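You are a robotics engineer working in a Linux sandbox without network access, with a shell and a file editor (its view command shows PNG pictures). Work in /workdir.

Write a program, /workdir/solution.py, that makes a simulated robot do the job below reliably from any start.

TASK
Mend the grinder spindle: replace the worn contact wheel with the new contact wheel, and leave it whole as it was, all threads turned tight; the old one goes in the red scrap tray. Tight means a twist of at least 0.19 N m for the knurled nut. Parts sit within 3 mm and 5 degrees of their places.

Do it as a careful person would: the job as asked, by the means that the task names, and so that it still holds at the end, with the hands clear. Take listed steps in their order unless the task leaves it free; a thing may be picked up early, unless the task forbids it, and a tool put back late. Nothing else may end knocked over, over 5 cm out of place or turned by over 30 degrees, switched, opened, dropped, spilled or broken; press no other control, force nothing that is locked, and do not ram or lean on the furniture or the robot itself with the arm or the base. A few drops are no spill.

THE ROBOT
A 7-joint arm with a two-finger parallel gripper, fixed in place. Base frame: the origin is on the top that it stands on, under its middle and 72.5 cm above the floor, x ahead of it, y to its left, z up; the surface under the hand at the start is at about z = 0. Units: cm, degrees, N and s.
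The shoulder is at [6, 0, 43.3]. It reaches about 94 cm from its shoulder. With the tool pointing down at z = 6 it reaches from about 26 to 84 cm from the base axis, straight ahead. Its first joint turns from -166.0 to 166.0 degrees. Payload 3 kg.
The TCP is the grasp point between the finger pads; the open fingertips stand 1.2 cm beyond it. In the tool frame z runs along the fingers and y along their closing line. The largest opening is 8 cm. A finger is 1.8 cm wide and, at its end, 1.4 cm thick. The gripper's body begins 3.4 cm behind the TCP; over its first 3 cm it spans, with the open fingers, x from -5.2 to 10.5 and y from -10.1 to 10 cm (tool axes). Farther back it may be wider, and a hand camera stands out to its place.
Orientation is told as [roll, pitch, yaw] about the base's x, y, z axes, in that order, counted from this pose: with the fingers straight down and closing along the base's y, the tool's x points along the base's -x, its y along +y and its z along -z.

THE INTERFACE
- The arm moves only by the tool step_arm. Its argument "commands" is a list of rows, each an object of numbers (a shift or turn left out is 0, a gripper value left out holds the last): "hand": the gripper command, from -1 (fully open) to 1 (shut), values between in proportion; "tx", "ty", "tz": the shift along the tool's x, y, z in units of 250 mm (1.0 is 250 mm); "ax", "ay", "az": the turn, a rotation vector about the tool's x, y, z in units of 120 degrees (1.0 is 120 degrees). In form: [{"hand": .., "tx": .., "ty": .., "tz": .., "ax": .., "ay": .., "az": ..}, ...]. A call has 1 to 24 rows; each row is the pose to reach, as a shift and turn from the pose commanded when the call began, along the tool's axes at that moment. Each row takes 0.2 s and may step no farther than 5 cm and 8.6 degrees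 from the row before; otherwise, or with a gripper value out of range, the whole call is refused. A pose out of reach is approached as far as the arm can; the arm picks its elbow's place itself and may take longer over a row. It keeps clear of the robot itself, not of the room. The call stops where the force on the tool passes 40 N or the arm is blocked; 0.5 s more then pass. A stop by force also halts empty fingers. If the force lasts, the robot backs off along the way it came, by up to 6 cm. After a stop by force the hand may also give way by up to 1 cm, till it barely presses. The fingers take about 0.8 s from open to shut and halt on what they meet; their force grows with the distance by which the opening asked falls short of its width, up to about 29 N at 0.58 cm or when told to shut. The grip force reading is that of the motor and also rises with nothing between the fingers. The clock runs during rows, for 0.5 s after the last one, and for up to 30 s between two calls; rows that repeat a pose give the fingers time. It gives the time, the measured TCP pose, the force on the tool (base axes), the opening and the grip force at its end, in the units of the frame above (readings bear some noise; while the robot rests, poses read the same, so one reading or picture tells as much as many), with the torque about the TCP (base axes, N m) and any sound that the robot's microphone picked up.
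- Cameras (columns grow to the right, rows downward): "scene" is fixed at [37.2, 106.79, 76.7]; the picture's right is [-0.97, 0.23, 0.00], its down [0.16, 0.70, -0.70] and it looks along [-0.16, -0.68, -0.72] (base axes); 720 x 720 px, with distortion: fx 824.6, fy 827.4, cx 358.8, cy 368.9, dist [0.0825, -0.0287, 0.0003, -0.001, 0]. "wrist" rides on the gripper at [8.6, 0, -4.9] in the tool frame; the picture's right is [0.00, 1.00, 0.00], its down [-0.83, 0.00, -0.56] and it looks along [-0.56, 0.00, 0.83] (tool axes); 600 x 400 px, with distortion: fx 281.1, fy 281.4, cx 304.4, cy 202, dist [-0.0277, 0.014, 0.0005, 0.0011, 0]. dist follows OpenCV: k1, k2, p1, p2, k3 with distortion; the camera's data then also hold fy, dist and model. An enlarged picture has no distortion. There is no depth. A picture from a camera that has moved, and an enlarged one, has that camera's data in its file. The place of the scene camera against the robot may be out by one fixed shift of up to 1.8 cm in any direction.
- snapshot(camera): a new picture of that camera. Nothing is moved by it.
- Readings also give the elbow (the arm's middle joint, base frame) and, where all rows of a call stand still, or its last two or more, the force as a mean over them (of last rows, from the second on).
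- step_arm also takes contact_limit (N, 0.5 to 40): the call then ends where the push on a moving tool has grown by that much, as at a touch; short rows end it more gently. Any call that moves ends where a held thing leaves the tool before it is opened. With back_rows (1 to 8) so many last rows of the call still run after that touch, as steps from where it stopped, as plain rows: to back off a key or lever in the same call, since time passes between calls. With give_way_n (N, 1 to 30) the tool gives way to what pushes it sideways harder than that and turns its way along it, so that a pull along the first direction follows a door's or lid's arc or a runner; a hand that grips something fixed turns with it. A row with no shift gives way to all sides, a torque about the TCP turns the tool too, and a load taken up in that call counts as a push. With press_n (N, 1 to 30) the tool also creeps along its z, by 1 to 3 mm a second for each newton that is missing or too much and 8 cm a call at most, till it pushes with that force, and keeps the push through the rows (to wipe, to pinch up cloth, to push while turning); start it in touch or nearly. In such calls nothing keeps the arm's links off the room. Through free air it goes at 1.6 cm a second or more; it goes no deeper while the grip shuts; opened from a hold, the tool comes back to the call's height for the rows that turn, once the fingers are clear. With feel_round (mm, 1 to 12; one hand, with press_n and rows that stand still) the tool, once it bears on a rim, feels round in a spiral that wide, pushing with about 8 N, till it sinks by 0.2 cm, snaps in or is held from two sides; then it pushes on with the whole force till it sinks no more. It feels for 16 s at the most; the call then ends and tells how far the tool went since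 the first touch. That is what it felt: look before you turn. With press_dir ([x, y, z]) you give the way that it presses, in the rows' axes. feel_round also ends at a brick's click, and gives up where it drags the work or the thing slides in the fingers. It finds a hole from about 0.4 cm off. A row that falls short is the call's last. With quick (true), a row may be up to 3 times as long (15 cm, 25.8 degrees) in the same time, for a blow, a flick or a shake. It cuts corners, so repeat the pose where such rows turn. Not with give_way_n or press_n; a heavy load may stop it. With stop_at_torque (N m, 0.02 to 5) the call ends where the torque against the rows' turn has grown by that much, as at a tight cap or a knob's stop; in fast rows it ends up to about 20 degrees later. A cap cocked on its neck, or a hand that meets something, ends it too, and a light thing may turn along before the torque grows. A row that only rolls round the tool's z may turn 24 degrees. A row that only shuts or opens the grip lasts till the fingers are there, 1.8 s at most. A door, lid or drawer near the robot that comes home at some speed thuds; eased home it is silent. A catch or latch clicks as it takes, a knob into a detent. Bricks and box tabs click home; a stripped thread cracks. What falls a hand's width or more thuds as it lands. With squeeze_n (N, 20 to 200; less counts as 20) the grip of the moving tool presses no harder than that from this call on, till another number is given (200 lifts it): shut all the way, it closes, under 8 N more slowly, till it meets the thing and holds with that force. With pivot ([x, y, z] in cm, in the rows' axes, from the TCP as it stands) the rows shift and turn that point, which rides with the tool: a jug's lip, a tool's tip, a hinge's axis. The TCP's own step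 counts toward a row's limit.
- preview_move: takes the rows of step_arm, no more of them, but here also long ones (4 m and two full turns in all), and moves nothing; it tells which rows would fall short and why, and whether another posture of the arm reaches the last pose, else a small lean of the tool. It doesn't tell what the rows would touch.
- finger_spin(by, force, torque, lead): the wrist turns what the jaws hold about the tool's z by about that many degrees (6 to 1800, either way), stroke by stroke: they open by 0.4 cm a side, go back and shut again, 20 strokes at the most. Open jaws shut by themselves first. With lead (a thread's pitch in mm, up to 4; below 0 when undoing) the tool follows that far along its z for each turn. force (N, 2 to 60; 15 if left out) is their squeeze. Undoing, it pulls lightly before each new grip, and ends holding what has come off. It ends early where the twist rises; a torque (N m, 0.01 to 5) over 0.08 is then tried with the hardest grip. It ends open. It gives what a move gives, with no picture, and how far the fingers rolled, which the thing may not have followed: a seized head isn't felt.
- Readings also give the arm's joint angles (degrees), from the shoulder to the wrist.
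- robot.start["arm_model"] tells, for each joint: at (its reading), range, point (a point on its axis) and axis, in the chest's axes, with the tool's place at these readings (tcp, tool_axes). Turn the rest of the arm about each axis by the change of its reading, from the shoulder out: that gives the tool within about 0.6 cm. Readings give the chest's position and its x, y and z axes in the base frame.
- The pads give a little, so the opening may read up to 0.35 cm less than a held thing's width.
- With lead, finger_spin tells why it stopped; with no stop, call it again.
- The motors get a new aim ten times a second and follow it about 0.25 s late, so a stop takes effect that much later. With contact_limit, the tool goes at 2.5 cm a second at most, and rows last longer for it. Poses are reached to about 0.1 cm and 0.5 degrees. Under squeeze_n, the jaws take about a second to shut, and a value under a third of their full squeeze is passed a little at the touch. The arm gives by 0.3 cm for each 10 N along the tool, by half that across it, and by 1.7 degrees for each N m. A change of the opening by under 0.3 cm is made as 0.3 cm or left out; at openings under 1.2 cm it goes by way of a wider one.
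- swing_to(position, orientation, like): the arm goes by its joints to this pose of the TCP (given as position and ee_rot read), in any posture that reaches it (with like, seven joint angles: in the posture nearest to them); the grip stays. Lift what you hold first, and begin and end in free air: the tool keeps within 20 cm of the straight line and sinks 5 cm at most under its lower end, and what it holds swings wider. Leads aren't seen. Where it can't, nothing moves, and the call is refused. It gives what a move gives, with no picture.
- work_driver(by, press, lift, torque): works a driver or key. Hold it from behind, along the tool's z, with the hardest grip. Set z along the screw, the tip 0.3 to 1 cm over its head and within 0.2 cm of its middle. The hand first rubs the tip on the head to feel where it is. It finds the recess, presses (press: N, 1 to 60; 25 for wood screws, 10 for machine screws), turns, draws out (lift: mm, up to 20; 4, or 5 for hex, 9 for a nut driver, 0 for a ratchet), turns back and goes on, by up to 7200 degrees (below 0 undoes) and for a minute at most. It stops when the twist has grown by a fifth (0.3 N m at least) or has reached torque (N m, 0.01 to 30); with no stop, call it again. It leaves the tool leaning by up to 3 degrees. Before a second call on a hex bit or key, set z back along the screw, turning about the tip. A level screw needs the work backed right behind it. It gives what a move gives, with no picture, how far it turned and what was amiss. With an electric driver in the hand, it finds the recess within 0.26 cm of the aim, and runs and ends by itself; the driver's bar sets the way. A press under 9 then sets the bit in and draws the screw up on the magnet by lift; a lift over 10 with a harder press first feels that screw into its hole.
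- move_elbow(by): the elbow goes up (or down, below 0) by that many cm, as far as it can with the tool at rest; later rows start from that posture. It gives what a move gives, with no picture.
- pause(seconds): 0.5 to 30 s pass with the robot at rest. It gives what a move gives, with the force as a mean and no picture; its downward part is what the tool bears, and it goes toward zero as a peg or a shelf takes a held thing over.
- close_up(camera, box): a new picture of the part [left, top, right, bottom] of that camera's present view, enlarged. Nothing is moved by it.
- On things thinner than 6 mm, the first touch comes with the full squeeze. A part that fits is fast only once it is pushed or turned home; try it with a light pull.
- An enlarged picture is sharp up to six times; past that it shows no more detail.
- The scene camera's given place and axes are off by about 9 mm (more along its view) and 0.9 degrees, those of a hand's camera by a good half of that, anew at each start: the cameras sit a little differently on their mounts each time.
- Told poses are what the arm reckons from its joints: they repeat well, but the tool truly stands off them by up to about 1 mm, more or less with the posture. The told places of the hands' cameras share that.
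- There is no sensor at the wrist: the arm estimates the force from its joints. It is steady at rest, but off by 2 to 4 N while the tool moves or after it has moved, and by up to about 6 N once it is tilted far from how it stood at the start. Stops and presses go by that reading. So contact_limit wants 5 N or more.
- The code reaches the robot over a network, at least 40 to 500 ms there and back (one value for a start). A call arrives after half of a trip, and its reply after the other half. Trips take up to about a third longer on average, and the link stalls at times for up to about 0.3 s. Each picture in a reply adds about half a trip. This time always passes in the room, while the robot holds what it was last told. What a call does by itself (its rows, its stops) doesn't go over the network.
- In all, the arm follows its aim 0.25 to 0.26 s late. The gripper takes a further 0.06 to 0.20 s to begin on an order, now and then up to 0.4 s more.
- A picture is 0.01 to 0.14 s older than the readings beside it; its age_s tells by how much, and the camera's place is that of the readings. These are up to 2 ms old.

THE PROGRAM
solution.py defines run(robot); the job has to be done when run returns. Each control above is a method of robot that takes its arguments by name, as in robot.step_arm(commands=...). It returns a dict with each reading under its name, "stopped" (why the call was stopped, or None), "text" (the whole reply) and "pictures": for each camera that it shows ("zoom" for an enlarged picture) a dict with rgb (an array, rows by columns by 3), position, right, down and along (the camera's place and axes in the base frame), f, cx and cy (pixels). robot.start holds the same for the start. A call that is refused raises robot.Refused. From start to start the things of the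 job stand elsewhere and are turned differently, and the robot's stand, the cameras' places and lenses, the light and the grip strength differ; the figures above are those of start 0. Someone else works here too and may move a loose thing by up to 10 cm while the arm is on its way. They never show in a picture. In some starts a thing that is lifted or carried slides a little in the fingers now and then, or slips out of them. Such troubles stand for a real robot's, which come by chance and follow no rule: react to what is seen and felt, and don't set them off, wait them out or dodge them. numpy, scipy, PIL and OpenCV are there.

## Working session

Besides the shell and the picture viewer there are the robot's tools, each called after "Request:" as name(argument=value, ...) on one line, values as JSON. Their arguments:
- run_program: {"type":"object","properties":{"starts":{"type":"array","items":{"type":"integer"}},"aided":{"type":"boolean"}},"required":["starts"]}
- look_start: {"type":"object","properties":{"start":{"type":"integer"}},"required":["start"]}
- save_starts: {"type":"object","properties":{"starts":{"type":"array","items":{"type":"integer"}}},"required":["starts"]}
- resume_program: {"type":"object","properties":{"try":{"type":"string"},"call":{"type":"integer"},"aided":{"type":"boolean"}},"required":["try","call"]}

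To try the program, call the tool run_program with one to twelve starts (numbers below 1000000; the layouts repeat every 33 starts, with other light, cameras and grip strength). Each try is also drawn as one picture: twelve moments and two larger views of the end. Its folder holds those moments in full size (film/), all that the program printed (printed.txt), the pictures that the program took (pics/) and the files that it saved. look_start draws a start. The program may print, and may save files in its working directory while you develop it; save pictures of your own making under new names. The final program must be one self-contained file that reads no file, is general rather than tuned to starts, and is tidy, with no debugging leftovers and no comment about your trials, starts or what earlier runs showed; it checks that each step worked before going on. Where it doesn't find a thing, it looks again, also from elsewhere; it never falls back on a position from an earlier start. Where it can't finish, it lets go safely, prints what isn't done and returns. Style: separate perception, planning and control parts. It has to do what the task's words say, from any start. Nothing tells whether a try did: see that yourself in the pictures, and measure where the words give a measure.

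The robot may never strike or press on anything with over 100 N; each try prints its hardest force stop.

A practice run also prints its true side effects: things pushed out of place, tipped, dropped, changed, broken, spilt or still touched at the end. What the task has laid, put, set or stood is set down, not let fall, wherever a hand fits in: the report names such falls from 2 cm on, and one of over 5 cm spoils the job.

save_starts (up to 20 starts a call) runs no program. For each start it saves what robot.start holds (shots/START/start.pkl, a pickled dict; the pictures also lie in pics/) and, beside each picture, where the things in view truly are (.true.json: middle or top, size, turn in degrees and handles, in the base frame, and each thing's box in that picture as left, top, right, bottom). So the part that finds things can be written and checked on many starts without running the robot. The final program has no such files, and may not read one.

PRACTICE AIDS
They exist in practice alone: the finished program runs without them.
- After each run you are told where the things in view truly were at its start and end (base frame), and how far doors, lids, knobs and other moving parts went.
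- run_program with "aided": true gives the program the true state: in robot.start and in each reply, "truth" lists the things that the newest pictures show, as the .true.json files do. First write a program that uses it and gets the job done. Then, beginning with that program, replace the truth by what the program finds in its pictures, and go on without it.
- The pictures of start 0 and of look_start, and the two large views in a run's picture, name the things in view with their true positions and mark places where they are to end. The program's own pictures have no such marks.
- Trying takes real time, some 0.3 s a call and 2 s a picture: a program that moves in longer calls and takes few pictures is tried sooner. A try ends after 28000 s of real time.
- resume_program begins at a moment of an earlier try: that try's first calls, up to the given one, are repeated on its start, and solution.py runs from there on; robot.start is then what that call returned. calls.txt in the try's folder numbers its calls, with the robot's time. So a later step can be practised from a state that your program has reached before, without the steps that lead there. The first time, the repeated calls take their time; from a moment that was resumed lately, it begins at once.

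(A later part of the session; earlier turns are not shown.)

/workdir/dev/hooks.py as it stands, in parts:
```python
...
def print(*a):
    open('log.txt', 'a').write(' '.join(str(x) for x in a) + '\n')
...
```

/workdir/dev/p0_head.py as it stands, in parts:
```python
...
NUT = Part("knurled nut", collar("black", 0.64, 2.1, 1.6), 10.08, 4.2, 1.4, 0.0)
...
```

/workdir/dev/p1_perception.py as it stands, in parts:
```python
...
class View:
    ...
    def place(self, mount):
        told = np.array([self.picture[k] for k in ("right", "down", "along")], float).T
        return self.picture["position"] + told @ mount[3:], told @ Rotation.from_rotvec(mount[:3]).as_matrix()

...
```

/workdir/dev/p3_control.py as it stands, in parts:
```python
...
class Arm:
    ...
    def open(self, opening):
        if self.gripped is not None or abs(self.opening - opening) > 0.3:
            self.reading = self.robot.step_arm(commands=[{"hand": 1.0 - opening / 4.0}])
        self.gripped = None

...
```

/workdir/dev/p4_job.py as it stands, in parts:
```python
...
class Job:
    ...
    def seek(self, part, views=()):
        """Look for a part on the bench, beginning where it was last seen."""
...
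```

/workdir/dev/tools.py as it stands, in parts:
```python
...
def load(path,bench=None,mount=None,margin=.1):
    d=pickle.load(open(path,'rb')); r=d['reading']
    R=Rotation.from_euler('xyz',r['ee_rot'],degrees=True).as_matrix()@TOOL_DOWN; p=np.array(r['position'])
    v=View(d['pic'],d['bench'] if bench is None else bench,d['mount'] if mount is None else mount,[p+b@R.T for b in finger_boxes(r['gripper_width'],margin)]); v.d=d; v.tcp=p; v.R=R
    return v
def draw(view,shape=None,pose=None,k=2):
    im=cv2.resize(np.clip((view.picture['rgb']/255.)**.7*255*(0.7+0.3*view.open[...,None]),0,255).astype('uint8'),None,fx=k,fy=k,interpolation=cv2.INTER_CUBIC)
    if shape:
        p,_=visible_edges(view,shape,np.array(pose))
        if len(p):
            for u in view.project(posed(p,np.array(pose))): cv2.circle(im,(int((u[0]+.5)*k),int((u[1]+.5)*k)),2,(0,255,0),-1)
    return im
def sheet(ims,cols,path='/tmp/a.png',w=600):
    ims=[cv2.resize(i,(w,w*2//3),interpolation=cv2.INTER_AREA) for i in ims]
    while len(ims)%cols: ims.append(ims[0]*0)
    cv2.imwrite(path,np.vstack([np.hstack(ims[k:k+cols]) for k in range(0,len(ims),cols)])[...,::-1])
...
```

```bash
cd /workdir; cat dev/p2_planning.py; cat dev/p3_control.py
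```

```text
# ======================================================================================
# Planning
# ======================================================================================

def box_points(low, high, step=1.4):
    """Points on the faces of a box."""
    ticks = [np.linspace(a, b, int(np.ceil((b - a) / step)) + 1) for a, b in zip(low, high)]
    points = np.stack(np.meshgrid(*ticks), axis=-1).reshape(-1, 3)
    return points[((points == low) | (points == high)).any(axis=1)]


HAND_BODY = np.vstack([
    box_points((-2.2, -10.3, -9.8), (2.2, 10.3, -3.4)), box_points((-5.3, -1.7, -8.3), (-2.2, 1.7, -4.4)),
    [(x, y, z) for x, z in ((9.5, -4.8), (11.0, -6.9), (7.6, -6.2), (6.0, -7.5), (4.0, -8.0)) for y in (-1.2, 0, 1.2)],
    box_points((-3.2, -9.0, -14.5), (3.2, 9.0, -10.2)),
    *(circle(np.interp(back, (9, 11, 16, 21, 28), (3.5, 5, 5.5, 7, 6)), -back, 28) for back in np.arange(9, 29, 1.5))])


def hand_points(opening):
    """Points on the outside of the fingers, the hand and the wrist, in tool axes."""
    return np.vstack([*finger_boxes(opening), HAND_BODY])


def from_stand(xy):
    """The level offsets of places from the nearest point of the robot's plate."""
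    return xy - np.clip(xy, *STAND_CORNERS)


class Bench:
    """What stands on the bench: the known things, and walls wherever something large and pale,
    such as the leaflet, hides it."""
    HALF = 70
    WALL_HEIGHT = 28.0

    def __init__(self, spindle):
        self.spindle = spindle
        self.cells = grid(spindle, self.HALF, 1.0)
        self.bare = np.zeros(self.cells.shape[:2], bool)
        self.pale = np.zeros(self.cells.shape[:2], bool)
        self.low = np.linalg.norm(from_stand(self.cells), axis=2) < 2.0
        self.things = {}
        self.note_stack(STACK)

    def note_stack(self, parts):
        self.note("spindle", self.spindle, SPINDLE_BASE + spindle_with(parts))

    def note(self, name, xy, shape):
        self.things[name] = (np.array(xy, float), shape)
        self.low |= np.linalg.norm(self.cells - xy, axis=2) < shape.radius + 3.0

    def forget(self, name):
        self.things.pop(name, None)

    def shown(self, view, colour):
        pixels = view.project(np.dstack([self.cells, np.zeros(self.bare.shape)]))
        return view.sample(view.colour(colour) * view.open, pixels) > 0.5

    def add_view(self, view):
        self.bare |= self.shown(view, "bench")
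        self.pale |= self.shown(view, "pale")

    def add_rough_view(self, view):
        self.bare |= self.distance_map(self.shown(view, "bench")) > 1.5

    def walls(self):
        unknown = ~(self.bare | self.low)
        patches = cv2.blur((self.pale & unknown).astype(np.float32), (7, 7)) > 0.6
        return unknown & (self.distance_map(~patches) < 10.0)

    def distance_map(self, free):
        free = cv2.medianBlur(free.astype(np.uint8), 3)
        return cv2.distanceTransform(free, cv2.DIST_L2, 5) - cv2.distanceTransform(1 - free, cv2.DIST_L2, 5)

    def at(self, image, xy):
        index = np.clip(np.round(xy - self.cells[0, 0]).astype(int), 0, 2 * self.HALF)
        return image[index[..., 1], index[..., 0]]

    def clearance(self, points, ignore):
        """For each set of points (sets by points by 3): how near it comes to anything."""
        xy, z = points[..., :2], points[..., 2]
        gaps = [np.maximum(self.at(self.distance_map(~self.walls()), xy) - 1.0, z - self.WALL_HEIGHT),
                np.maximum(np.linalg.norm(from_stand(xy), axis=-1), z - STAND_TOP),
                np.linalg.norm(xy - SHOULDER[:2], axis=-1) - 9.0]
        for name, (middle, shape) in self.things.items():
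            if name not in ignore:
                gaps += [np.maximum(np.linalg.norm(xy - middle, axis=-1) - radius, z - top)
                         for _, radius, _, top in shape.rings]
        return np.min(gaps, axis=0).min(axis=-1)

    def overhang(self, points):
        """For each set of points: how far it stands out over ground that has not been seen."""
        return np.maximum(-self.at(self.distance_map(self.bare | self.low), points[..., :2]), 0.0).max(axis=-1)

    def yaws(self, tcp, lean, opening, ignore):
        """The yaws at which the hand can come straight down to that place, the best first."""
        turns = np.arange(-80, 121, 10)
        axes = np.array([tool_axes(bearing(tcp) + turn, lean) for turn in turns])
        hands = tcp + hand_points(opening) @ axes.transpose(0, 2, 1)
        room = self.clearance(hands, ignore)
        stretch = np.linalg.norm(tcp - WRIST_LENGTH * axes[:, :, 2] - SHOULDER, axis=1)
        cost = (0.02 * np.abs(turns) + np.maximum(2.8 - room, 0) ** 2 + 0.2 * np.maximum(stretch - 68.0, 0)
                + 0.06 * self.overhang(hands))
        return [bearing(tcp) + turns[k] for k in np.argsort(cost) if room[k] > 0.3]

    def parking_places(self, part, opening):
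        """Bare places where the part can be left and fetched again, the best first."""
        places = self.cells[::2, ::2].reshape(-1, 2)
        reach = np.linalg.norm(places - SHOULDER[:2], axis=1)
        good = (self.at(self.distance_map(self.bare), places) > 6.0) & (reach > 36.0) & (reach < 64.0)
        for name, (middle, shape) in self.things.items():
            if name != part.name:
                good &= np.linalg.norm(places - middle, axis=1) > shape.radius + part.shape.radius + 5.0
        places = places[good]
        places = places[np.argsort(np.linalg.norm(places - self.spindle, axis=1))[:150]]
        hands = np.array([[*xy, part.grip] + hand_points(opening) @ tool_axes(bearing(xy), part.lean).T
                          for xy in places]).reshape(len(places), -1, 3)
        cramped = np.maximum(2.5 - self.clearance(hands, [part.name]), 0.0)
        cost = np.linalg.norm(places - self.spindle, axis=1) + 4.0 * cramped ** 2 + 0.2 * self.overhang(hands)
        return places[np.argsort(cost)]

    def low_way(self, begin, end, part, ignore=()):
        """Poses along the straight way between two, with the held part no higher than it has to be:
        the less far it can fall, the better."""
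        change = np.abs(np.subtract(end, begin))
        length = np.hypot(*change[:2])
        way = np.linspace(begin, end, int(max(length / 0.4, change[3:].max() / 3.0)) + 2)
        hand = hand_points(part.width)
        underside = np.vstack([circle(r, -part.grip, 40) for r in np.linspace(0.1, part.shape.radius, 7)])
        for pose in way:
            points = np.vstack([underside, hand @ tool_axes(*pose[3:]).T])
            xy = pose[:2] + points[:, :2]
            tops = np.where(np.linalg.norm(from_stand(xy), axis=1) < 0.5, STAND_TOP, LITTLE_THINGS_TOP)
            for name, (middle, shape) in self.things.items():
                if name not in ignore:
                    distance = np.linalg.norm(xy - middle, axis=1)
                    for _, radius, _, top in shape.rings:
                        tops = np.maximum(tops, top * (distance < radius + 0.8))
            pose[2] = (tops - points[:, 2]).max() + HEADROOM
        heights = np.minimum(np.maximum.accumulate(way[:, 2]), np.maximum.accumulate(way[::-1, 2])[::-1])
        steps = np.arange(len(way)) * max(length / len(way), 0.2)
        way[:, 2] = (heights - 3.0 * np.abs(steps[:, None] - steps)).max(axis=1)
        return way


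def unfolded(pose):
    """The pose, moved out from the robot where the elbow would have to fold too far.  Only poses
    above the spindle's top are moved: lower down the wrist is far enough from the shoulder."""
    wrist = pose[:3] - WRIST_LENGTH * tool_axes(*pose[3:])[:, 2] - SHOULDER
    least = WRIST_OFFSET + np.sqrt(max(WRIST_NEAREST ** 2 - wrist[2] ** 2, 0.0))
    lacking = min(least - np.hypot(*wrist[:2]), 3.0 * (pose[2] - SKIM_HEIGHT))
    return pose + np.r_[heading(bearing(pose)) * max(lacking, 0.0), 0, 0, 0]


def upright_leg(begin, end):
    """The poses of a way straight up or down, with those at which `unfolded` bends it."""
    low, high = sorted((begin[2], end[2]))
    bends = sorted((z for z in (SKIM_HEIGHT, TRAVEL_HEIGHT, 28.0) if low + 0.1 < z < high - 0.1), reverse=end[2] < begin[2])
    return np.array([[*end[:2], z, *end[3:]] for z in (*bends, end[2])])


def clear_of_stand(xy, radius):
    """The nearest place from which a disc can be lifted past the robot's plate."""
    offset = from_stand(xy)
    distance = np.linalg.norm(offset)
    if distance < 0.1:
        offset, distance = heading(bearing(xy)), 1.0
    return xy + offset / distance * max(radius + 1.5 - distance, 0.0)


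# ======================================================================================
# Control
# ======================================================================================

class Arm:
    """Moves the tool through poses: x, y, z, yaw and lean.  The yaw is not wrapped, so that the
    wrist is always wound back the way it came."""
    ROWS_PER_CALL = 20

    def __init__(self, robot):
        self.robot = robot
        self.reading = robot.start
        self.gripped = None         # the opening at which the fingers shut on something
        self.anchor()

    @property
    def position(self):
        return np.array(self.reading["position"], float)

    @property
    def axes(self):
        return Rotation.from_euler("xyz", self.reading["ee_rot"], degrees=True).as_matrix() @ TOOL_DOWN

    @property
    def opening(self):
        return self.reading["gripper_width"]

    @property
    def holding(self):
        return self.gripped is not None and self.gripped > 0.5 and abs(self.opening - self.gripped) < 0.3

    @property
    def pose(self):
        return np.array([*self.aim, self.yaw, self.lean])

    def told(self, words):
        return words in self.reading["text"]

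    def anchor(self):
        """Take the measured pose for the commanded one."""
        self.aim, self.aim_axes = self.position, self.axes
        x, y, z = self.aim_axes.T
        wound = bearing(self.aim) - self.reading["joint angles"][6]
        self.yaw = wound + (np.degrees(np.arctan2(-y[0], y[1])) - wound + 180.0) % 360.0 - 180.0
        self.lean = float(np.degrees(np.arctan2(x[2], -z[2])))

    def rows(self, way):
        rows, last = [], np.zeros(3)
        for *point, yaw, lean in way:
            shift = self.aim_axes.T @ (point - self.aim)
            turn = Rotation.from_matrix(self.aim_axes.T @ tool_axes(yaw, lean)).as_rotvec(degrees=True)
            if np.linalg.norm(turn - last) > 180.0:
                turn *= 1.0 - 360.0 / np.linalg.norm(turn)
            last = turn
            rows.append(dict(zip(("tx", "ty", "tz", "ax", "ay", "az"), map(float, (*shift / 25.0, *turn / 120.0)))))
        return rows

    def follow(self, way, step=3.5, turn=7.5, touch=None):
        """Move through poses, by `step` cm and `turn` degrees a row at most.  With `touch` (N) the move
        ends at a push that strong.  Tells whether it went all the way."""
        way = np.vstack([self.pose, way])
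        changes = np.diff(way, axis=0)
        efforts = np.maximum(np.linalg.norm(changes[:, :3], axis=1) / step, np.linalg.norm(changes[:, 3:], axis=1) / turn)
        progress = np.r_[0.0, np.cumsum(efforts + 1e-6)]
        count = int(np.ceil(progress[-1]))
        shares = np.ones(count) if touch or count == 1 else np.r_[0.5, np.ones(count - 1), 0.5, 0.2]
        marks = progress[-1] * np.cumsum(shares) / shares.sum()
        poses = np.array([np.interp(marks, progress, column) for column in way.T]).T
        guard = {"contact_limit": touch} if touch else {}
        for rows in np.array_split(poses, -(-len(poses) // self.ROWS_PER_CALL)):
            self.reading = self.robot.step_arm(commands=self.rows(rows), **guard)
            if self.told("left the tool"):
                self.gripped = 0.0
            line = rows[-1, :3] - self.aim
            if self.told("row's line") and line.any():
                self.aim = self.aim + line * (line @ (self.position - self.aim)) / (line @ line)
                return False
            if self.reading["stopped"] or self.told("out of reach") or np.linalg.norm(self.position - rows[-1, :3]) > 1.5:
                self.anchor()
                return False
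            self.aim, (self.yaw, self.lean) = rows[-1, :3], rows[-1, 3:]
            self.aim_axes = tool_axes(self.yaw, self.lean)
        return True

    def move(self, point, **how):
        """A straight move that keeps the tool's turn."""
        return self.follow([*point, self.yaw, self.lean], **how)

    def complete(self, way, **how):
        """A move that has to go all the way, and must not lose what is held."""
        held = self.holding
        arrived = self.follow(way, **how)
        if held and not self.holding:
            raise Setback("it slipped out of the fingers")
        if not arrived:
            raise Setback(f"the arm did not get there ({self.reading['stopped'] or 'out of reach'})")

    def go(self, point, **how):
        self.complete([*point, self.yaw, self.lean], **how)

    def rise(self, height, **how):
        if self.aim[2] < height - 0.1:
            self.go([*self.aim[:2], height], **how)

    def settle(self, pose):
        """Go to a pose in free air, and take out what the arm is off by."""
        pose = np.asarray(pose, float)
        for _ in range(3):
            if not np.allclose(self.pose, pose, atol=0.005):
                self.complete(pose, step=1.5)
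            turned = Rotation.from_matrix(self.axes.T @ tool_axes(*pose[3:])).magnitude()
            if np.linalg.norm(self.position - pose[:3]) < 0.06 and turned < np.radians(0.4):
                return
            self.anchor()
        self.complete(pose, step=1.5)

    def way_over(self, pose):
        """The legs of the way up to travelling height, across, and down to a pose."""
        pose = np.asarray(pose, float)
        if np.linalg.norm(self.aim[:2] - pose[:2]) < 1.5 and np.abs(self.pose[3:] - pose[3:]).sum() < 4.0:
            return [unfolded(pose)[None]]
        top = np.linspace(self.pose, pose, 5)
        top[:, 2] = max(TRAVEL_HEIGHT, self.aim[2], pose[2])
        return [np.array([unfolded(p) for p in leg]) for leg in (upright_leg(self.pose, top[0]), top[1:],
                                                                 upright_leg(top[-1], pose))]

    def travel(self, pose):
        """Take the empty hand to a pose."""
        legs = self.way_over(pose)
        for leg in legs:
            if not np.allclose(leg[-1], self.pose, atol=0.1):
                self.complete(leg)
        self.settle(legs[-1][-1])

    def get_clear(self, height):
        """Take the empty hand up to that height."""
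        if self.aim[2] < height - 0.1:
            self.complete([unfolded(p) for p in upright_leg(self.pose, np.r_[self.aim[:2], height, self.pose[3:]])])

    def reaches(self, pose):
        rows = self.rows(np.vstack(self.way_over(pose)))
        return self.robot.preview_move(commands=rows)["text"].startswith("every row")

    def raise_elbow(self):
        self.reading = self.robot.move_elbow(by=20.0)
        self.anchor()

    def open(self, opening):
        if self.gripped is not None or abs(self.opening - opening) > 0.3:
            self.reading = self.robot.step_arm(commands=[{"hand": 1.0 - opening / 4.0}])
        self.gripped = None

    def close(self):
        self.reading = self.robot.step_arm(commands=[{"hand": 1.0}])
        self.gripped = self.opening

    def feel_down(self, force):
        """Press straight down, and feel round for the way where the held part bears on a rim."""
        self.reading = self.robot.step_arm(commands=[{}, {}], press_n=force, feel_round=4.0,
                                           press_dir=[float(v) for v in -self.aim_axes[2]])
        if self.told("left the tool"):
            self.gripped = 0.0
        self.anchor()

    def spin(self, degrees, torque=None):
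        """Turn what is between the fingers along the nut's thread."""
        limit = {"torque": torque} if torque else {}
        self.reading = self.robot.finger_spin(by=degrees, lead=float(np.sign(degrees) * THREAD_PITCH_MM), **limit)
        self.gripped = self.opening if self.reading["grip_force"] > 3.0 else None
        self.anchor()
```

```bash
cd /workdir; cat dev/p4_job.py
```

```text
# ======================================================================================
# The job
# ======================================================================================

ATTEMPTS = 6


def opening_for(part):
    return min(part.width + 2.2, 7.8)


class Job:
    def __init__(self, robot):
        self.arm = Arm(robot)
        self.eyes = Eyes(robot, self.arm)
        self.fitted = list(STACK)       # the parts that are on the spindle
        self.places = {}                # where each loose thing was last seen
        self.spindle = self.bench = None

    # ---- finding things ----

    def look_out(self, xy):
        """The hand camera's wide view from high above a place."""
        reach = np.clip(np.linalg.norm(xy - SHOULDER[:2]), 38.0, 56.0)
        self.arm.get_clear(LOOKOUT_HEIGHT)
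        begin = bearing(self.arm.aim)
        for yaw in np.linspace(begin, bearing(xy), int(abs(bearing(xy) - begin) / 50) + 2)[1:]:
            self.arm.follow([*SHOULDER[:2] + reach * heading(yaw), LOOKOUT_HEIGHT, yaw, 30.0])
        view = self.eyes.wide()
        if self.bench:
            self.bench.add_view(view)
        return view

    def find_spindle(self):
        shape = spindle_with(STACK)
        for turn in (0, 45, -45, 90, -90):
            scene = self.eyes.scene()
            guess, score = search(scene, shape, SHOULDER[:2], 70)
            if score < 0.3 or turn:
                guess = SHOULDER[:2] + 45.0 * heading(turn)
            view = self.look_out(guess)
            xy, score = search(view, shape, guess, 30)
            if score > 0.35:
                return xy, view, scene
            self.eyes.bench = None
        raise Trouble("the spindle is nowhere to be seen")

    def survey(self):
        """Find the spindle, learn the hand camera's mount from views of it, and map the bench."""
        self.arm.open(8.0)
        xy, overview, scene = self.find_spindle()
        shape, yaw = spindle_with(STACK), bearing(xy)
        wide, views, poses = [overview], [], []
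        for turn, lean, height in ((0, 45, 19.0), (130, 0, 18.5), (-60, 0, 18.5), (0, 0, 18.5)):
            self.arm.travel([*xy, height, yaw + turn, lean])
            view = self.eyes.close([*xy, 0.0], shape, spare=0.5)
            pose, quality = fit_shape(view, shape, [*search(view, shape, xy, 3)[0], 0, 0, 0], UPRIGHT, reach=0.5)
            wide.append(self.eyes.wide())
            if quality > 0.3:
                views.append(view)
                poses.append(pose)
        if len(views) < 3:
            raise Setback("the spindle could not be measured")
        mount, foot, agreement = calibrate(views, shape, poses)
        if agreement < 0.35:
            raise Setback("the views of the spindle do not agree")
        self.eyes.mount, self.eyes.margin, self.spindle = mount, 0.1, foot[:2]
        self.bench = Bench(self.spindle)
        for view in wide:
            view.set_mount(mount)
            self.bench.add_view(view)
        seen, score = search(scene, shape, self.spindle, 9)
        if score > 0.3:
            scene.origin[:2] += self.spindle - seen
            self.bench.add_rough_view(scene)
        self.seek(NEW_WHEEL, wide)
        self.seek_tray(wide)

    def remember(self, name, xy, shape):
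        self.places[name] = xy
        self.bench.note(name, xy, shape)
        return xy

    def looks(self, around, views=()):
        """The views given, then one from above a place, then more from all around it."""
        yield from views
        yield self.look_out(around)
        for turn in (90, -90, 0, 180):
            yield self.look_out(around + 20.0 * heading(bearing(around) + turn))

    def seek(self, part, views=()):
        """Look for a part on the bench, beginning where it was last seen."""
        around = self.places.get(part.name, self.spindle)
        for view in self.looks(around, views):
            xy, score = search(view, part.shape, around, 22 if part.name in self.places else 45)
            if score > 0.6:
                return self.remember(part.name, xy, part.shape)
        raise Trouble(f"the {part.name} is nowhere to be seen")

    def seek_tray(self, views=()):
        around = self.places.get("tray", self.spindle)
        for view in self.looks(around, views):
            xy = find_tray(view, around, 45)
            if xy is not None:
                return self.remember("tray", xy, TRAY)
        raise Trouble("the tray is nowhere to be seen")

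    def measure(self, part, xy):
        """The exact place of a part that stands on the bench near there, or None."""
        view = self.eyes.close([*xy, 0.0], part.shape, spare=1.5)
        xy, score = search(view, part.shape, xy, 2.5)
        if score < 0.4:
            return None
        pose, quality = fit_shape(view, part.shape, [*xy, 0, 0, 0], UPRIGHT * [[1], [1], [0.02]])
        return pose[:2] if quality > 0.5 else None

    def height_on_spindle(self, part, expected):
        """With the hand above the spindle: the height of the part's foot on it, or None."""
        shape = Shape(part.shape.rings + SHAFT.raised(-expected).rings, part.shape.edges, part.shape.marks)
        view = self.eyes.close([*self.spindle, expected], part.shape, spare=1.2)
        fits = [fit_shape(view, shape, [*self.spindle, expected + rise, 0, 0], UPRIGHT * [[0.05], [0.05], [1]])
                for rise in (0.0, 0.5, 1.0, -0.5)]
        pose, quality = max(fits, key=lambda fit: fit[1])
        colour = colour_scores(view, [mark for mark in part.shape.marks if mark[3] > 0], pose[None, :3])[0]
        if quality < 0.4 or colour < 0.4 or np.linalg.norm(pose[:2] - self.spindle) > 0.3:
            return None
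        return pose[2]

    def held_pose(self, part):
        """Where the held part's foot is from the TCP, and by how many degrees it has rocked."""
        view = self.eyes.close(self.arm.position - [0, 0, part.grip], part.shape)
        pose, quality = fit_held(view, part, self.arm.position, self.arm.yaw)
        if quality < 0.4:
            raise Setback(f"the {part.name} does not sit in the fingers as it should")
        return pose[:3] - self.arm.position, float(np.degrees(pose[3:] @ heading(self.arm.yaw + 90)))

    # ---- handling ----

    def choose_yaw(self, part, tcp, ignore):
        for yaw in self.bench.yaws(np.array(tcp), part.lean, opening_for(part), [part.name, *ignore])[:12]:
            if self.arm.reaches([*tcp, yaw, part.lean]):
                return yaw
        raise Setback("the hand finds no room for it")

    def spindle_yaw(self, part):
        return self.choose_yaw(part, [*self.spindle, part.seat + part.grip], ["spindle"])

    def hover(self, part):
        """Bring the empty hand above the spindle, turned as it is for that part."""
        self.arm.travel([*self.spindle, TRAVEL_HEIGHT, self.spindle_yaw(part), part.lean])

    def carry(self, part, xy, yaw):
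        """Take the held part to just above a place."""
        self.bench.note_stack(self.fitted)
        way = self.bench.low_way(self.arm.pose, [*xy, 0.0, yaw, part.lean], part)
        self.arm.rise(way[0, 2], step=1.0)
        self.arm.complete(way, step=1.2, turn=5.0)
        self.arm.settle(way[-1])

    def reach_for(self, part, foot):
        """Lower the open fingers around a part."""
        arm = self.arm
        arm.open(opening_for(part))
        heights = np.minimum(min(arm.aim[2], SKIM_HEIGHT), (SKIM_HEIGHT, foot[2] + part.shape.height + 2.0))
        arm.complete([[*foot[:2], z, arm.yaw, arm.lean] for z in heights], step=2.0)
        arm.go([*foot[:2], foot[2] + part.grip], step=0.4, touch=8.0)

    def grasp(self, part, foot):
        self.reach_for(part, foot)
        self.arm.close()
        if abs(self.arm.opening - part.width + 0.1) > 0.35:
            self.arm.open(opening_for(part))
            raise Setback(f"the fingers missed the {part.name}")

    def let_go(self, part):
        self.arm.open(opening_for(part))
        self.arm.rise(min(self.arm.aim[2] + 2.0, SKIM_HEIGHT), step=1.0)
        self.arm.get_clear(TRAVEL_HEIGHT)

    def undo_nut(self, height):
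        """Spin the nut off its thread; it stays in the fingers."""
        arm = self.arm
        self.grasp(NUT, [*self.spindle, height - 0.15])
        for _ in range(6):
            arm.spin(-1440)
            if arm.holding and (arm.told("come off") or self.nut_lifts()):
                arm.close()
                arm.rise(arm.aim[2] + 0.5, step=0.25, touch=18.0)
                arm.complete([*arm.aim, min(arm.yaw, bearing(arm.aim) + 150.0), 0.0])
                return
            arm.open(opening_for(NUT))
            arm.settle([*self.spindle, min(arm.aim[2], THREAD_START + NUT.grip), arm.yaw, 0.0])
        raise Setback("it does not come off")

    def nut_lifts(self):
        """Try the held nut with a light pull."""
        self.arm.close()
        return self.arm.move(self.arm.aim + [0, 0, 0.8], step=0.15, touch=10.0) and self.arm.holding

    def take_off(self, part):
        self.hover(part)
        height = self.height_on_spindle(part, part.seat)
        if height is None:
            raise Setback("it is not on the spindle")
        if part is NUT and height < THREAD_START + 0.2:
            self.undo_nut(height)
        else:
            self.grasp(part, [*self.spindle, height if abs(height - part.seat) > 0.25 else part.seat])
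        self.fitted.remove(part)
        self.lift_off(part)

    def lift_off(self, part):
        self.arm.rise(STUD_TOP + part.grip + HEADROOM, step=0.5, touch=18.0)

    def pick_up(self, part):
        """Take a part from the bench, wherever it has got to."""
        xy = self.places[part.name]
        for _ in range(5):
            yaw = self.choose_yaw(part, [*xy, part.grip], [])
            self.arm.open(8.0)
            self.arm.travel([*xy, part.grip + part.shape.radius + 3.0, yaw, part.lean])
            seen = self.measure(part, xy)
            if seen is None:
                xy = self.seek(part, [self.eyes.wide()])
                continue
            moved, xy = np.linalg.norm(seen - xy), seen
            self.remember(part.name, xy, part.shape)
            if moved < 1.5:
                break
        else:
            raise Trouble(f"the {part.name} does not stand where it can be gripped")
        self.arm.settle([*xy, self.arm.aim[2], yaw, part.lean])
        self.grasp(part, [*xy, 0.0])
        self.bench.forget(part.name)
        clear = clear_of_stand(xy, part.shape.radius)
        if np.linalg.norm(clear - xy) > 0.1:
            self.arm.rise(part.grip + 1.0, step=0.5)
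            self.arm.go([*clear, self.arm.aim[2]], step=1.0)

    def set_down(self, part, floor):
        """Lower the held part onto what is below it and let go.  Gives the place of its foot."""
        arm = self.arm
        offset, rock = self.held_pose(part)
        level = floor - offset[2]
        sag = part.shape.radius * abs(np.sin(np.radians(rock)))
        arm.go([*arm.aim[:2], min(arm.aim[2], level + sag + (3.5 if floor else 1.0))], step=2.0)
        arm.move([*arm.aim[:2], max(level - 0.15, floor + 1.3)], step=0.25, touch=6.0)
        if arm.position[2] > level + sag + 0.6:
            raise Setback(f"something is in the way of the {part.name}")
        xy = arm.position[:2] + offset[:2]
        self.let_go(part)
        return xy

    def is_bare(self, xy, part):
        """With the part in hand above a place: whether nothing lies there."""
        view = self.eyes.wide(part)
        self.bench.add_view(view)
        rings = [circle(r, 0.0, 24) for r in np.linspace(0.5, part.shape.radius + 3.0, 6)]
        pixels = view.project(np.vstack(rings) + [*xy, 0.0])[None]
        seen = view.sample(view.open, pixels) > 0.99
        return (view.sample(view.colour("bench"), pixels)[seen] < 0.3).sum() <= 3

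    def park(self, part):
        """Leave the held part on a bare place of the bench."""
        taken = []
        for xy in self.bench.parking_places(part, opening_for(part)):
            if any(np.linalg.norm(xy - other) < 6.0 for other in taken):
                continue
            yaws = self.bench.yaws(np.array([*xy, part.grip]), part.lean, opening_for(part), [part.name])
            if yaws and self.arm.reaches([*xy, part.grip, yaws[0], part.lean]):
                self.carry(part, xy, yaws[0])
                if self.is_bare(xy, part):
                    self.remember(part.name, self.set_down(part, 0.0), part.shape)
                    return
            taken.append(xy)
        raise Trouble(f"there is no room on the bench for the {part.name}")

    def lay_in_tray(self, part):
        """Lay the held wheel in the middle of the tray."""
        xy = self.places["tray"]
        for _ in range(5):
            yaw = self.choose_yaw(part, [*xy, TRAY_FLOOR + part.grip], ["tray"])
            self.carry(part, xy, yaw)
            seen = find_tray(self.eyes.wide(part), xy, 15, least=8.0)
            if seen is None:
                raise Setback("the tray is not where it was")
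            moved, xy = np.linalg.norm(seen - xy), self.remember("tray", seen, TRAY)
            if moved < 1.2:
                self.places[part.name] = self.set_down(part, TRAY_FLOOR)
                return
        raise Setback("the middle of the tray could not be found")

    def put_on(self, part):
        """Slide the held part down the spindle, as far as it goes."""
        arm = self.arm
        self.carry(part, self.spindle, self.spindle_yaw(part))
        offset, rock = self.held_pose(part)
        if abs(rock) > 4.0:
            raise Setback("it has rocked in the fingers")
        over = self.spindle - offset[:2]
        arm.settle([*over, STUD_TOP + 0.6 - offset[2], arm.yaw, arm.lean])
        rest = THREAD_START if part is NUT else part.seat
        arm.move([*over, rest + 0.6 - offset[2]], step=0.35, touch=9.0)
        if arm.position[2] + offset[2] < rest + 0.8:
            arm.move([*over, rest - 0.25 - offset[2]], step=0.15, touch=7.0)
        if arm.holding and arm.position[2] + offset[2] > rest + 0.2:
            arm.feel_down(9.0)
            offset = self.held_pose(part)[0] if arm.holding else offset
        if not arm.holding:
            raise Setback("it slipped out of the fingers")
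        if arm.position[2] + offset[2] > rest + 0.3:
            raise Setback("it did not go down the spindle")
        self.fitted.append(part)

    def press_cap(self):
        """Push the held cap till it snaps home."""
        arm = self.arm
        for _ in range(3):
            if arm.told("snap") or not arm.move(arm.aim - [0, 0, 0.3], step=0.1, touch=22.0):
                return

    def tighten_nut(self):
        for _ in range(5):
            self.arm.spin(1080, NUT_TORQUE)
            if self.arm.told("torque asked"):
                self.arm.spin(30, NUT_TORQUE_SNUG)
                return
        raise Setback("it does not get tight")

    def recover(self, part):
        """After a setback: get the hand free, and find out where the part is."""
        arm = self.arm
        if arm.holding and part not in self.fitted:
            if np.linalg.norm(arm.position[:2] - self.spindle) < 3.0:
                self.lift_off(part)
            return self.park(part)
        lost_at = arm.position[:2]
        self.let_go(part)
        if part in self.fitted:
            self.fitted.remove(part)
        if np.linalg.norm(lost_at - self.spindle) < 6.0:
            self.hover(part)
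            if self.height_on_spindle(part, part.seat) is not None:
                return self.fitted.append(part)
        self.places[part.name] = lost_at
        self.seek(part)

    # ---- the steps ----

    def remove(self, part):
        if part in self.fitted:
            self.take_off(part)
            self.park(part)

    def scrap(self, part):
        self.seek_tray([self.look_out(self.places["tray"])])
        if part in self.fitted:
            self.take_off(part)
        else:
            self.pick_up(part)
        self.lay_in_tray(part)
        view = self.eyes.wide()
        tray = find_tray(view, self.places["tray"], 15)
        xy, score = search(view, part.shape, self.places[part.name], 10, TRAY_FLOOR)
        if tray is None or score < 0.5 or np.linalg.norm(xy - tray) > 3.5:
            raise Setback("it does not lie in the tray")

    def install(self, part):
        if part not in self.fitted:
            self.pick_up(part)
            self.put_on(part)
        elif part in (NUT, CAP):
            self.hover(part)
            self.grasp(part, [*self.spindle, self.height_on_spindle(part, part.seat) or part.seat])
        if part is NUT:
            self.tighten_nut()
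        if part is CAP:
            self.press_cap()
        self.let_go(part)
        self.hover(part)
        height = self.height_on_spindle(part, part.seat)
        if height is None or abs(height - part.seat) > 0.25:
            raise Setback("it is not seated")

    def straighten(self):
        """Where much turning has left the elbow aside, bring it up again, with the arm stretched out."""
        if abs(self.arm.reading["joint angles"][2]) > 45.0:
            self.look_out(SHOULDER[:2] + 60.0 * heading(bearing(self.arm.aim)))
            self.arm.raise_elbow()

    def attempt(self, step, part):
        """Do a step; after a setback, find the part again and start the step anew."""
        for number in range(ATTEMPTS):
            try:
                if number:
                    self.recover(part)
                self.straighten()
                return step(part)
            except Setback as setback:
                print(f"{part.name}: {setback}")
        raise Trouble(f"the {part.name} could not be handled")

    def mend(self):
        self.survey()
        for part in (CAP, NUT, SLEEVE, FLANGE):
            self.attempt(self.remove, part)
        self.attempt(self.scrap, WORN_WHEEL)
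        for part in (NEW_WHEEL, FLANGE, SLEEVE, NUT, CAP):
            self.attempt(self.install, part)
        self.arm.get_clear(25.0)

    def withdraw(self):
        """Lower what is in the fingers till it bears on something, let go and get clear."""
        arm = self.arm
        if arm.holding:
            arm.move([*arm.aim[:2], 1.3], step=0.4, touch=6.0)
        arm.open(min(arm.opening + 2.0, 8.0))
        arm.move([*arm.aim[:2], max(arm.aim[2], 25.0)], step=1.5)


def run(robot):
    job = Job(robot)
    try:
        job.mend()
    except (Trouble, robot.Refused) as trouble:
        job.withdraw()
        print(f"Not finished: {trouble}.")
```

```bash
cd /workdir; cut -c1-220 runs/037_start17/log.txt | head -120; cat dev/x_collect.py; cat dev/tools.py
```

```text
   3.1 find_spindle() -> ([ 35.72 -13.36],.,.) @[ 41.06 -14.56  33.98] w8.0 q0.00 v1
calib rot [ 0.02  0.2  -0.32] shift [0.27 0.37 0.1 ] foot [ 36.22 -13.23  -0.07] agree 0.92 n 4
  27.6 seek(new contact wheel,(.,.,.,.,.)) -> [27.95  6.2 ] @[ 35.73 -13.32  18.51] w8.0 q0.91 v9 TRUE [28.0, 6.1] z0.0 tilt 0
   tray [ 54.47 -35.73] v 9 [[55.3, -36.6, 0.4]]
  27.6 seek_tray((.,.,.,.,.)) -> [ 54.47 -35.73] @[ 35.73 -13.32  18.51] w8.0 q0.91 v9
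--- remove_cap at call 23
  29.8 height_on_spindle(thread cap,12.10) -> 12.08 @[ 36.17 -13.23  17.77] w8.0 q0.95 v10 TRUE [36.2, -13.3] z12.1 tilt 0
   [step_arm 37.1 [36.24, -13.17, 15.44] F[0.7, 0.0, 0.1] w2.3 roll None  ['heard: pop']]
  43.7 is_bare([48.22 -3.23],thread cap) -> True @[48.21 -3.24  4.12] w2.3 q0.95 v11
  43.7 held_pose(thread cap) -> ([ 0.01  0.05 -1.44],-0.04) @[48.21 -3.24  4.12] w2.3 q0.94 v12 TRUE [48.2, -3.3] z2.7 tilt 0
   [touch [48.2, -3.26, 1.4] F[0.3, 0.0, 3.4] ]
  51.3 set_down(thread cap,0.00) -> [48.21 -3.21] @[48.24 -3.25 17.82] w4.61 q0.94 v12
--- remove_nut at call 42
  55.8 height_on_spindle(knurled nut,10.08) -> 10.02 @[ 36.22 -13.23  17.81] w4.61 q0.94 v13 TRUE [36.2, -13.3] z10.1 tilt 0
   [finger_spin 245.7 [36.26, -13.25, 12.8] F[1.2, -0.7, -1.3] w4.06 roll -360.0 it has come off its thread and is still held ]
   [SLIP 261.7 [34.37, -28.47, 4.17] r=15.4 ]
knurled nut: it slipped out of the fingers
 270.5 seek(knurled nut) -> [ 17.68 -36.  ] @[ 34.38 -28.42  34.  ] w6.4 q0.94 v14 TRUE [34.5, -27.4] z0.0 tilt 0
 270.5 recover(knurled nut) -> None @[ 34.38 -28.42  34.  ] w6.4 q0.94 v14
--- remove_sleeve at call 72
 277.1 height_on_spindle(spacer sleeve,8.60) -> 8.60 @[ 36.21 -13.22  17.78] w6.4 q0.99 v15 TRUE [36.2, -13.3] z8.6 tilt 0
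 294.2 is_bare([ 34.22 -29.23],spacer sleeve) -> False @[ 34.21 -29.24   4.07] w3.1 q0.99 v16
 304.4 is_bare([54.22 -9.23],spacer sleeve) -> True @[54.2  -9.24  4.17] w3.1 q0.99 v17
 304.4 held_pose(spacer sleeve) -> ([-0.03  0.04 -1.44],0.01) @[54.2  -9.24  4.17] w3.1 q0.95 v18 TRUE [54.2, -9.3] z2.7 tilt 0
   [touch [54.21, -9.25, 1.4] F[0.0, -0.1, 2.8] ]
 312.0 set_down(spacer sleeve,0.00) -> [54.18 -9.21] @[54.2  -9.23 17.83] w5.41 q0.95 v18
--- remove_flange at call 104
 316.9 height_on_spindle(clamp flange,7.40) -> 7.39 @[ 36.25 -13.25  17.75] w5.41 q0.91 v19 TRUE [36.2, -13.3] z7.4 tilt 0
 334.8 is_bare([ 32.22 -29.23],clamp flange) -> True @[ 32.26 -29.2    4.3 ] w5.06 q0.91 v20
 334.8 held_pose(clamp flange) -> ([ 0.01  0.03 -1.59],-0.09) @[ 32.26 -29.2    4.3 ] w5.06 q0.90 v21 TRUE [32.2, -29.2] z2.7 tilt 0
   [touch [32.28, -29.27, 3.06] F[-0.4, -0.4, 4.8] ]
 336.9 set_down(clamp flange,0.00) !! something is in the way of the clamp flange
clamp flange: something is in the way of the clamp flange
 340.8 is_bare([ 32.22 -29.23],clamp flange) -> True @[ 32.19 -29.23   4.3 ] w5.06 q0.90 v22
 340.8 held_pose(clamp flange) -> ([ 0.05  0.04 -1.48],-0.60) @[ 32.19 -29.23   4.3 ] w5.06 q0.91 v23 TRUE [32.2, -29.3] z2.8 tilt 1
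   [touch [32.26, -29.27, 3.01] F[1.3, 1.0, 4.6] ]
 343.0 set_down(clamp flange,0.00) !! something is in the way of the clamp flange
 343.0 recover(clamp flange) !! something is in the way of the clamp flange
clamp flange: something is in the way of the clamp flange
 347.7 is_bare([ 32.22 -29.23],clamp flange) -> True @[ 32.18 -29.21   4.23] w5.06 q0.91 v24
 347.7 held_pose(clamp flange) -> ([ 0.05  0.04 -1.47],-0.76) @[ 32.18 -29.21   4.23] w5.06 q0.89 v25 TRUE [32.2, -29.2] z2.7 tilt 1
   [touch [32.27, -29.28, 3.02] F[-0.5, 0.1, 6.5] ]
 349.8 set_down(clamp flange,0.00) !! something is in the way of the clamp flange
 349.8 recover(clamp flange) !! something is in the way of the clamp flange
clamp flange: something is in the way of the clamp flange
 353.7 is_bare([ 32.22 -29.23],clamp flange) -> True @[ 32.19 -29.21   4.32] w5.06 q0.89 v26
 353.7 held_pose(clamp flange) -> ([ 0.03  0.02 -1.44],-0.83) @[ 32.19 -29.21   4.32] w5.06 q0.91 v27 TRUE [32.2, -29.2] z2.8 tilt 1
   [touch [32.27, -29.31, 3.05] F[0.0, -0.1, 7.9] ]
 355.9 set_down(clamp flange,0.00) !! something is in the way of the clamp flange
 355.9 recover(clamp flange) !! something is in the way of the clamp flange
clamp flange: something is in the way of the clamp flange
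 360.7 is_bare([ 32.22 -29.23],clamp flange) -> True @[ 32.12 -29.2    4.39] w5.06 q0.91 v28
 360.7 held_pose(clamp flange) -> ([ 0.12  0.02 -1.46],-0.42) @[ 32.12 -29.2    4.39] w5.06 q0.91 v29 TRUE [32.2, -29.2] z2.9 tilt 1
   [touch [32.29, -29.24, 3.05] F[0.5, 1.2, 5.2] ]
 362.9 set_down(clamp flange,0.00) !! something is in the way of the clamp flange
 362.9 recover(clamp flange) !! something is in the way of the clamp flange
clamp flange: something is in the way of the clamp flange
 366.0 is_bare([ 32.22 -29.23],clamp flange) -> True @[ 32.26 -29.24   4.33] w5.06 q0.91 v30
 366.0 held_pose(clamp flange) -> ([ 0.01  0.02 -1.45],-1.05) @[ 32.26 -29.24   4.33] w5.06 q0.90 v31 TRUE [32.2, -29.3] z2.8 tilt 1
   [touch [32.32, -29.34, 3.05] F[1.3, -0.6, 7.5] ]
 368.2 set_down(clamp flange,0.00) !! something is in the way of the clamp flange
 368.2 recover(clamp flange) !! something is in the way of the clamp flange
clamp flange: something is in the way of the clamp flange
def run(robot):
    job = Job(robot); arm = job.arm
    job.survey()
    rng = np.random.default_rng(int(abs(job.spindle[0] * 1000 + job.eyes.mount[0] * 1e6)))
    later = robot.start['contact_force'] is not None and int(open('/workdir/dev/phase').read())
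    def drop(part, tag):
        r = rng.uniform(2.5, 9.0)
        away = job.bench.parking_places(part, 6)[0] if not later else None
        if later: drop_at(job, part, r)
        else:
            job.bench.note_stack(job.fitted)
            a = rng.uniform(0, 360); away = job.spindle + 16 * heading(a)
            way = job.bench.low_way(arm.pose, [*away, 0.0, arm.yaw, part.lean], part)
            k = np.abs(np.linalg.norm(way[:, :2] - job.spindle, axis=1) - r).argmin()
            arm.complete(way[:k + 1], step=1.2, turn=5.0)
            robot.step_arm(commands=[{'hand': 1.0 - (part.width + 0.45) / 4.0}] * 3); arm.gripped = 0.0
            arm.reading = robot.pause(seconds=2.0)
        lost = arm.position
        job.let_go(part); arm.open(8.0)
        first = _S['n'] + 1
        job.look_out(lost[:2])
        t = truth_of(robot, part)
        if t is None: say(tag, part.name, 'gone'); return
        c = np.array(t['centre'])
        say(tag, part.name, f"r {r:.1f} -> r {np.linalg.norm(c[:2] - job.spindle):.1f} z {c[2]} tilt {t['tilt']}")
        if np.linalg.norm(c[:2] - job.spindle) > 14 or c[2] < 0: return
        guess = c[:2] + rng.uniform(-1, 1, 2)
        for turn in (0, 80, 160, -80):
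            yaw = bearing(guess) + turn
            arm.travel([*guess - 2.0 * heading(yaw), TRAVEL_HEIGHT, yaw, 0.0])
            job.eyes.close([*guess, 0.0], Shape(((0, part.shape.radius + 1.0, 0, 8.0),)))
        _pk.dump(dict(part=part.name, truth=truth_of(robot, part) or t, views=list(range(first, _S['n'] + 1)), spindle=job.spindle, fitted=[p.name for p in job.fitted], lost=lost, guess=guess,
                      bare=job.bench.bare, low=job.bench.low, pale=job.bench.pale, things={n: v[0] for n, v in job.bench.things.items()}), open(f'drop_{tag}.st', 'wb'))
    if not later:
        for k, part in enumerate((CAP, NUT, SLEEVE, FLANGE)):
            job.take_off(part); drop(part, k)
    else:
        for part in (CAP, NUT, SLEEVE, FLANGE): job.attempt(job.remove, part)
        job.attempt(job.scrap, WORN_WHEEL); job.attempt(job.install, NEW_WHEEL)
        order = [FLANGE, SLEEVE, NUT, CAP]
        if rng.random() < 0.5: job.attempt(job.install, order.pop(0))
        for k, part in enumerate(order):
            job.pick_up(part); drop(part, k)
import pickle,glob,json,sys
for f in ('p0_head','p1_perception','p2_planning'): exec(open(f'/workdir/dev/{f}.py').read())
np.set_printoptions(precision=3,suppress=True,linewidth=200)
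def load(path,bench=None,mount=None,margin=.1):
    d=pickle.load(open(path,'rb')); r=d['reading']
    R=Rotation.from_euler('xyz',r['ee_rot'],degrees=True).as_matrix()@TOOL_DOWN; p=np.array(r['position'])
    v=View(d['pic'],d['bench'] if bench is None else bench,d['mount'] if mount is None else mount,[p+b@R.T for b in finger_boxes(r['gripper_width'],margin)]); v.d=d; v.tcp=p; v.R=R
    return v
def draw(view,shape=None,pose=None,k=2):
    im=cv2.resize(np.clip((view.picture['rgb']/255.)**.7*255*(0.7+0.3*view.open[...,None]),0,255).astype('uint8'),None,fx=k,fy=k,interpolation=cv2.INTER_CUBIC)
    if shape:
        p,_=visible_edges(view,shape,np.array(pose))
        if len(p):
            for u in view.project(posed(p,np.array(pose))): cv2.circle(im,(int((u[0]+.5)*k),int((u[1]+.5)*k)),2,(0,255,0),-1)
    return im
def sheet(ims,cols,path='/tmp/a.png',w=600):
    ims=[cv2.resize(i,(w,w*2//3),interpolation=cv2.INTER_AREA) for i in ims]
    while len(ims)%cols: ims.append(ims[0]*0)
    cv2.imwrite(path,np.vstack([np.hstack(ims[k:k+cols]) for k in range(0,len(ims),cols)])[...,::-1])
def load_bench(path):
    d=pickle.load(open(path,'rb')); parts={p.name:p for p in (*STACK,NEW_WHEEL)}
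    b=Bench(d['spindle']); b.bare,b.low,b.pale=d['bare'],d['low'],d.get('pale',b.pale)
    for n,xy in d['things'].items():
        if n!='spindle': b.note(n,xy,TRAY if n=='tray' else parts[n].shape)
    b.note_stack([parts[n] for n in d['fitted']]); return b,d
def draw_bench(b,k=4):
    im=np.zeros(b.bare.shape+(3,),'uint8'); im[b.low]=(80,80,160); im[b.bare]=(60,160,60); im[b.walls()]=(200,60,60)
    im=cv2.resize(im,None,fx=k,fy=k,interpolation=cv2.INTER_NEAREST); px=lambda p:tuple(int(v) for v in (np.array(p)-b.cells[0,0]+.5)*k)
    for n,(xy,s) in b.things.items(): cv2.circle(im,px(xy),int(s.radius*k),(255,255,255),1)
    cv2.circle(im,px(SHOULDER[:2]),5,(255,0,0),-1); return im,px
```

```bash
cd /workdir
cat > /tmp/l.py <<'EOF'
exec(open('/workdir/dev/tools.py').read())
import os
fs=sorted(glob.glob('/workdir/runs/03[67]_start*/drop_*.st'))
for f in fs:
    d=pickle.load(open(f,'rb')); t=d['truth']; c=np.array(t['centre'])
    print(f[14:], d['part'], 'r %.1f'%np.linalg.norm(c[:2]-d['spindle']), 'z',c[2],'tilt',t['tilt'], d['views'], len(d['fitted']))
print(t)
ims=[]
for f in fs:
    d=pickle.load(open(f,'rb'))
    if d['part']=='knurled nut':
        for n in (d['views'][0],d['views'][1],d['views'][3]):
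            ims.append(draw(load(os.path.dirname(f)+f'/v{n:03d}.pkl')))
sheet(ims[:18],3,w=560)
EOF
python3 /tmp/l.py
```

```text
036_start12/drop_1.st knurled nut r 5.1 z 6.7 tilt 0 [13, 14, 15, 16, 17] 3
036_start12/drop_2.st spacer sleeve r 3.9 z 8.7 tilt 25 [19, 20, 21, 22, 23] 2
036_start16/drop_0.st thread cap r 8.7 z 1.0 tilt 0 [11, 12, 13, 14, 15] 4
036_start16/drop_1.st knurled nut r 5.2 z 6.7 tilt 0 [17, 18, 19, 20, 21] 3
036_start16/drop_2.st spacer sleeve r 6.1 z 6.6 tilt 0 [23, 24, 25, 26, 27] 2
036_start16/drop_3.st clamp flange r 5.9 z 6.5 tilt 0 [29, 30, 31, 32, 33] 1
036_start19/drop_2.st spacer sleeve r 13.1 z 0.7 tilt 180 [15, 16, 17, 18, 19] 2
036_start19/drop_3.st clamp flange r 4.1 z 7.3 tilt 19 [21, 22, 23, 24, 25] 1
036_start2/drop_0.st thread cap r 8.3 z 1.2 tilt 90 [11, 12, 13, 14, 15] 4
036_start2/drop_1.st knurled nut r 4.7 z 6.7 tilt 0 [17, 18, 19, 20, 21] 3
036_start2/drop_3.st clamp flange r 11.2 z 0.6 tilt 180 [25, 26, 27, 28, 29] 1
036_start25/drop_0.st thread cap r 8.0 z 1.0 tilt 0 [11, 12, 13, 14, 15] 4
036_start25/drop_1.st knurled nut r 9.0 z 0.8 tilt 0 [17, 18, 19, 20, 21] 3
036_start25/drop_2.st spacer sleeve r 8.3 z 1.6 tilt 90 [23, 24, 25, 26, 27] 2
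036_start25/drop_3.st clamp flange r 11.4 z 0.6 tilt 180 [29, 30, 31, 32, 33] 1
036_start30/drop_0.st thread cap r 3.1 z 5.2 tilt 90 [11, 12, 13, 14, 15] 4
036_start30/drop_1.st knurled nut r 12.2 z 0.8 tilt 180 [17, 18, 19, 20, 21] 3
036_start30/drop_2.st spacer sleeve r 5.3 z 6.6 tilt 180 [23, 24, 25, 26, 27] 2
036_start30/drop_3.st clamp flange r 4.7 z 6.5 tilt 0 [29, 30, 31, 32, 33] 1
036_start5/drop_0.st thread cap r 3.6 z 5.2 tilt 90 [11, 12, 13, 14, 15] 4
036_start5/drop_1.st knurled nut r 4.5 z 7.9 tilt 42 [17, 18, 19, 20, 21] 3
036_start9/drop_1.st knurled nut r 8.5 z 2.1 tilt 90 [13, 14, 15, 16, 17] 3
036_start9/drop_3.st clamp flange r 4.8 z 6.5 tilt 0 [21, 22, 23, 24, 25] 1
037_start10/drop_0.st clamp flange r 12.6 z 2.5 tilt 90 [31, 32, 33, 34, 35] 1
037_start10/drop_1.st spacer sleeve r 10.8 z 0.7 tilt 0 [37, 38, 39, 40, 41] 1
037_start10/drop_2.st knurled nut r 4.7 z 6.7 tilt 0 [43, 44, 45, 46, 47] 1
037_start13/drop_0.st clamp flange r 12.0 z 0.6 tilt 180 [31, 32, 33, 34, 35] 1
037_start13/drop_1.st spacer sleeve r 6.1 z 6.6 tilt 0 [37, 38, 39, 40, 41] 1
037_start13/drop_2.st knurled nut r 9.0 z 2.1 tilt 90 [43, 44, 45, 46, 47] 1
037_start20/drop_0.st clamp flange r 4.6 z 7.2 tilt 19 [33, 34, 35, 36, 37] 1
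037_start20/drop_1.st spacer sleeve r 4.7 z 6.6 tilt 0 [39, 40, 41, 42, 43] 1
037_start24/drop_1.st knurled nut r 12.8 z 0.8 tilt 180 [36, 37, 38, 39, 40] 2
037_start24/drop_2.st thread cap r 9.0 z 1.0 tilt 0 [42, 43, 44, 45, 46] 2
037_start3/drop_0.st spacer sleeve r 4.8 z 6.6 tilt 0 [34, 35, 36, 37, 38] 2
037_start3/drop_1.st knurled nut r 13.3 z 0.8 tilt 180 [40, 41, 42, 43, 44] 2
037_start3/drop_2.st thread cap r 3.2 z 5.2 tilt 90 [46, 47, 48, 49, 50] 2
037_start31/drop_0.st spacer sleeve r 3.9 z 7.2 tilt 60 [34, 35, 36, 37, 38] 2
037_start6/drop_0.st clamp flange r 13.0 z 0.6 tilt 180 [31, 32, 33, 34, 35] 1
037_start6/drop_1.st spacer sleeve r 8.6 z 0.7 tilt 0 [37, 38, 39, 40, 41] 1
{'name': 'spacer sleeve', 'centre': [51.2, -2.4, 0.7], 'size': [3.2, 3.2, 1.4], 'yaw': 144.0, 'tilt': 0, 'foot_top_z': [0.0, 1.4]}
```

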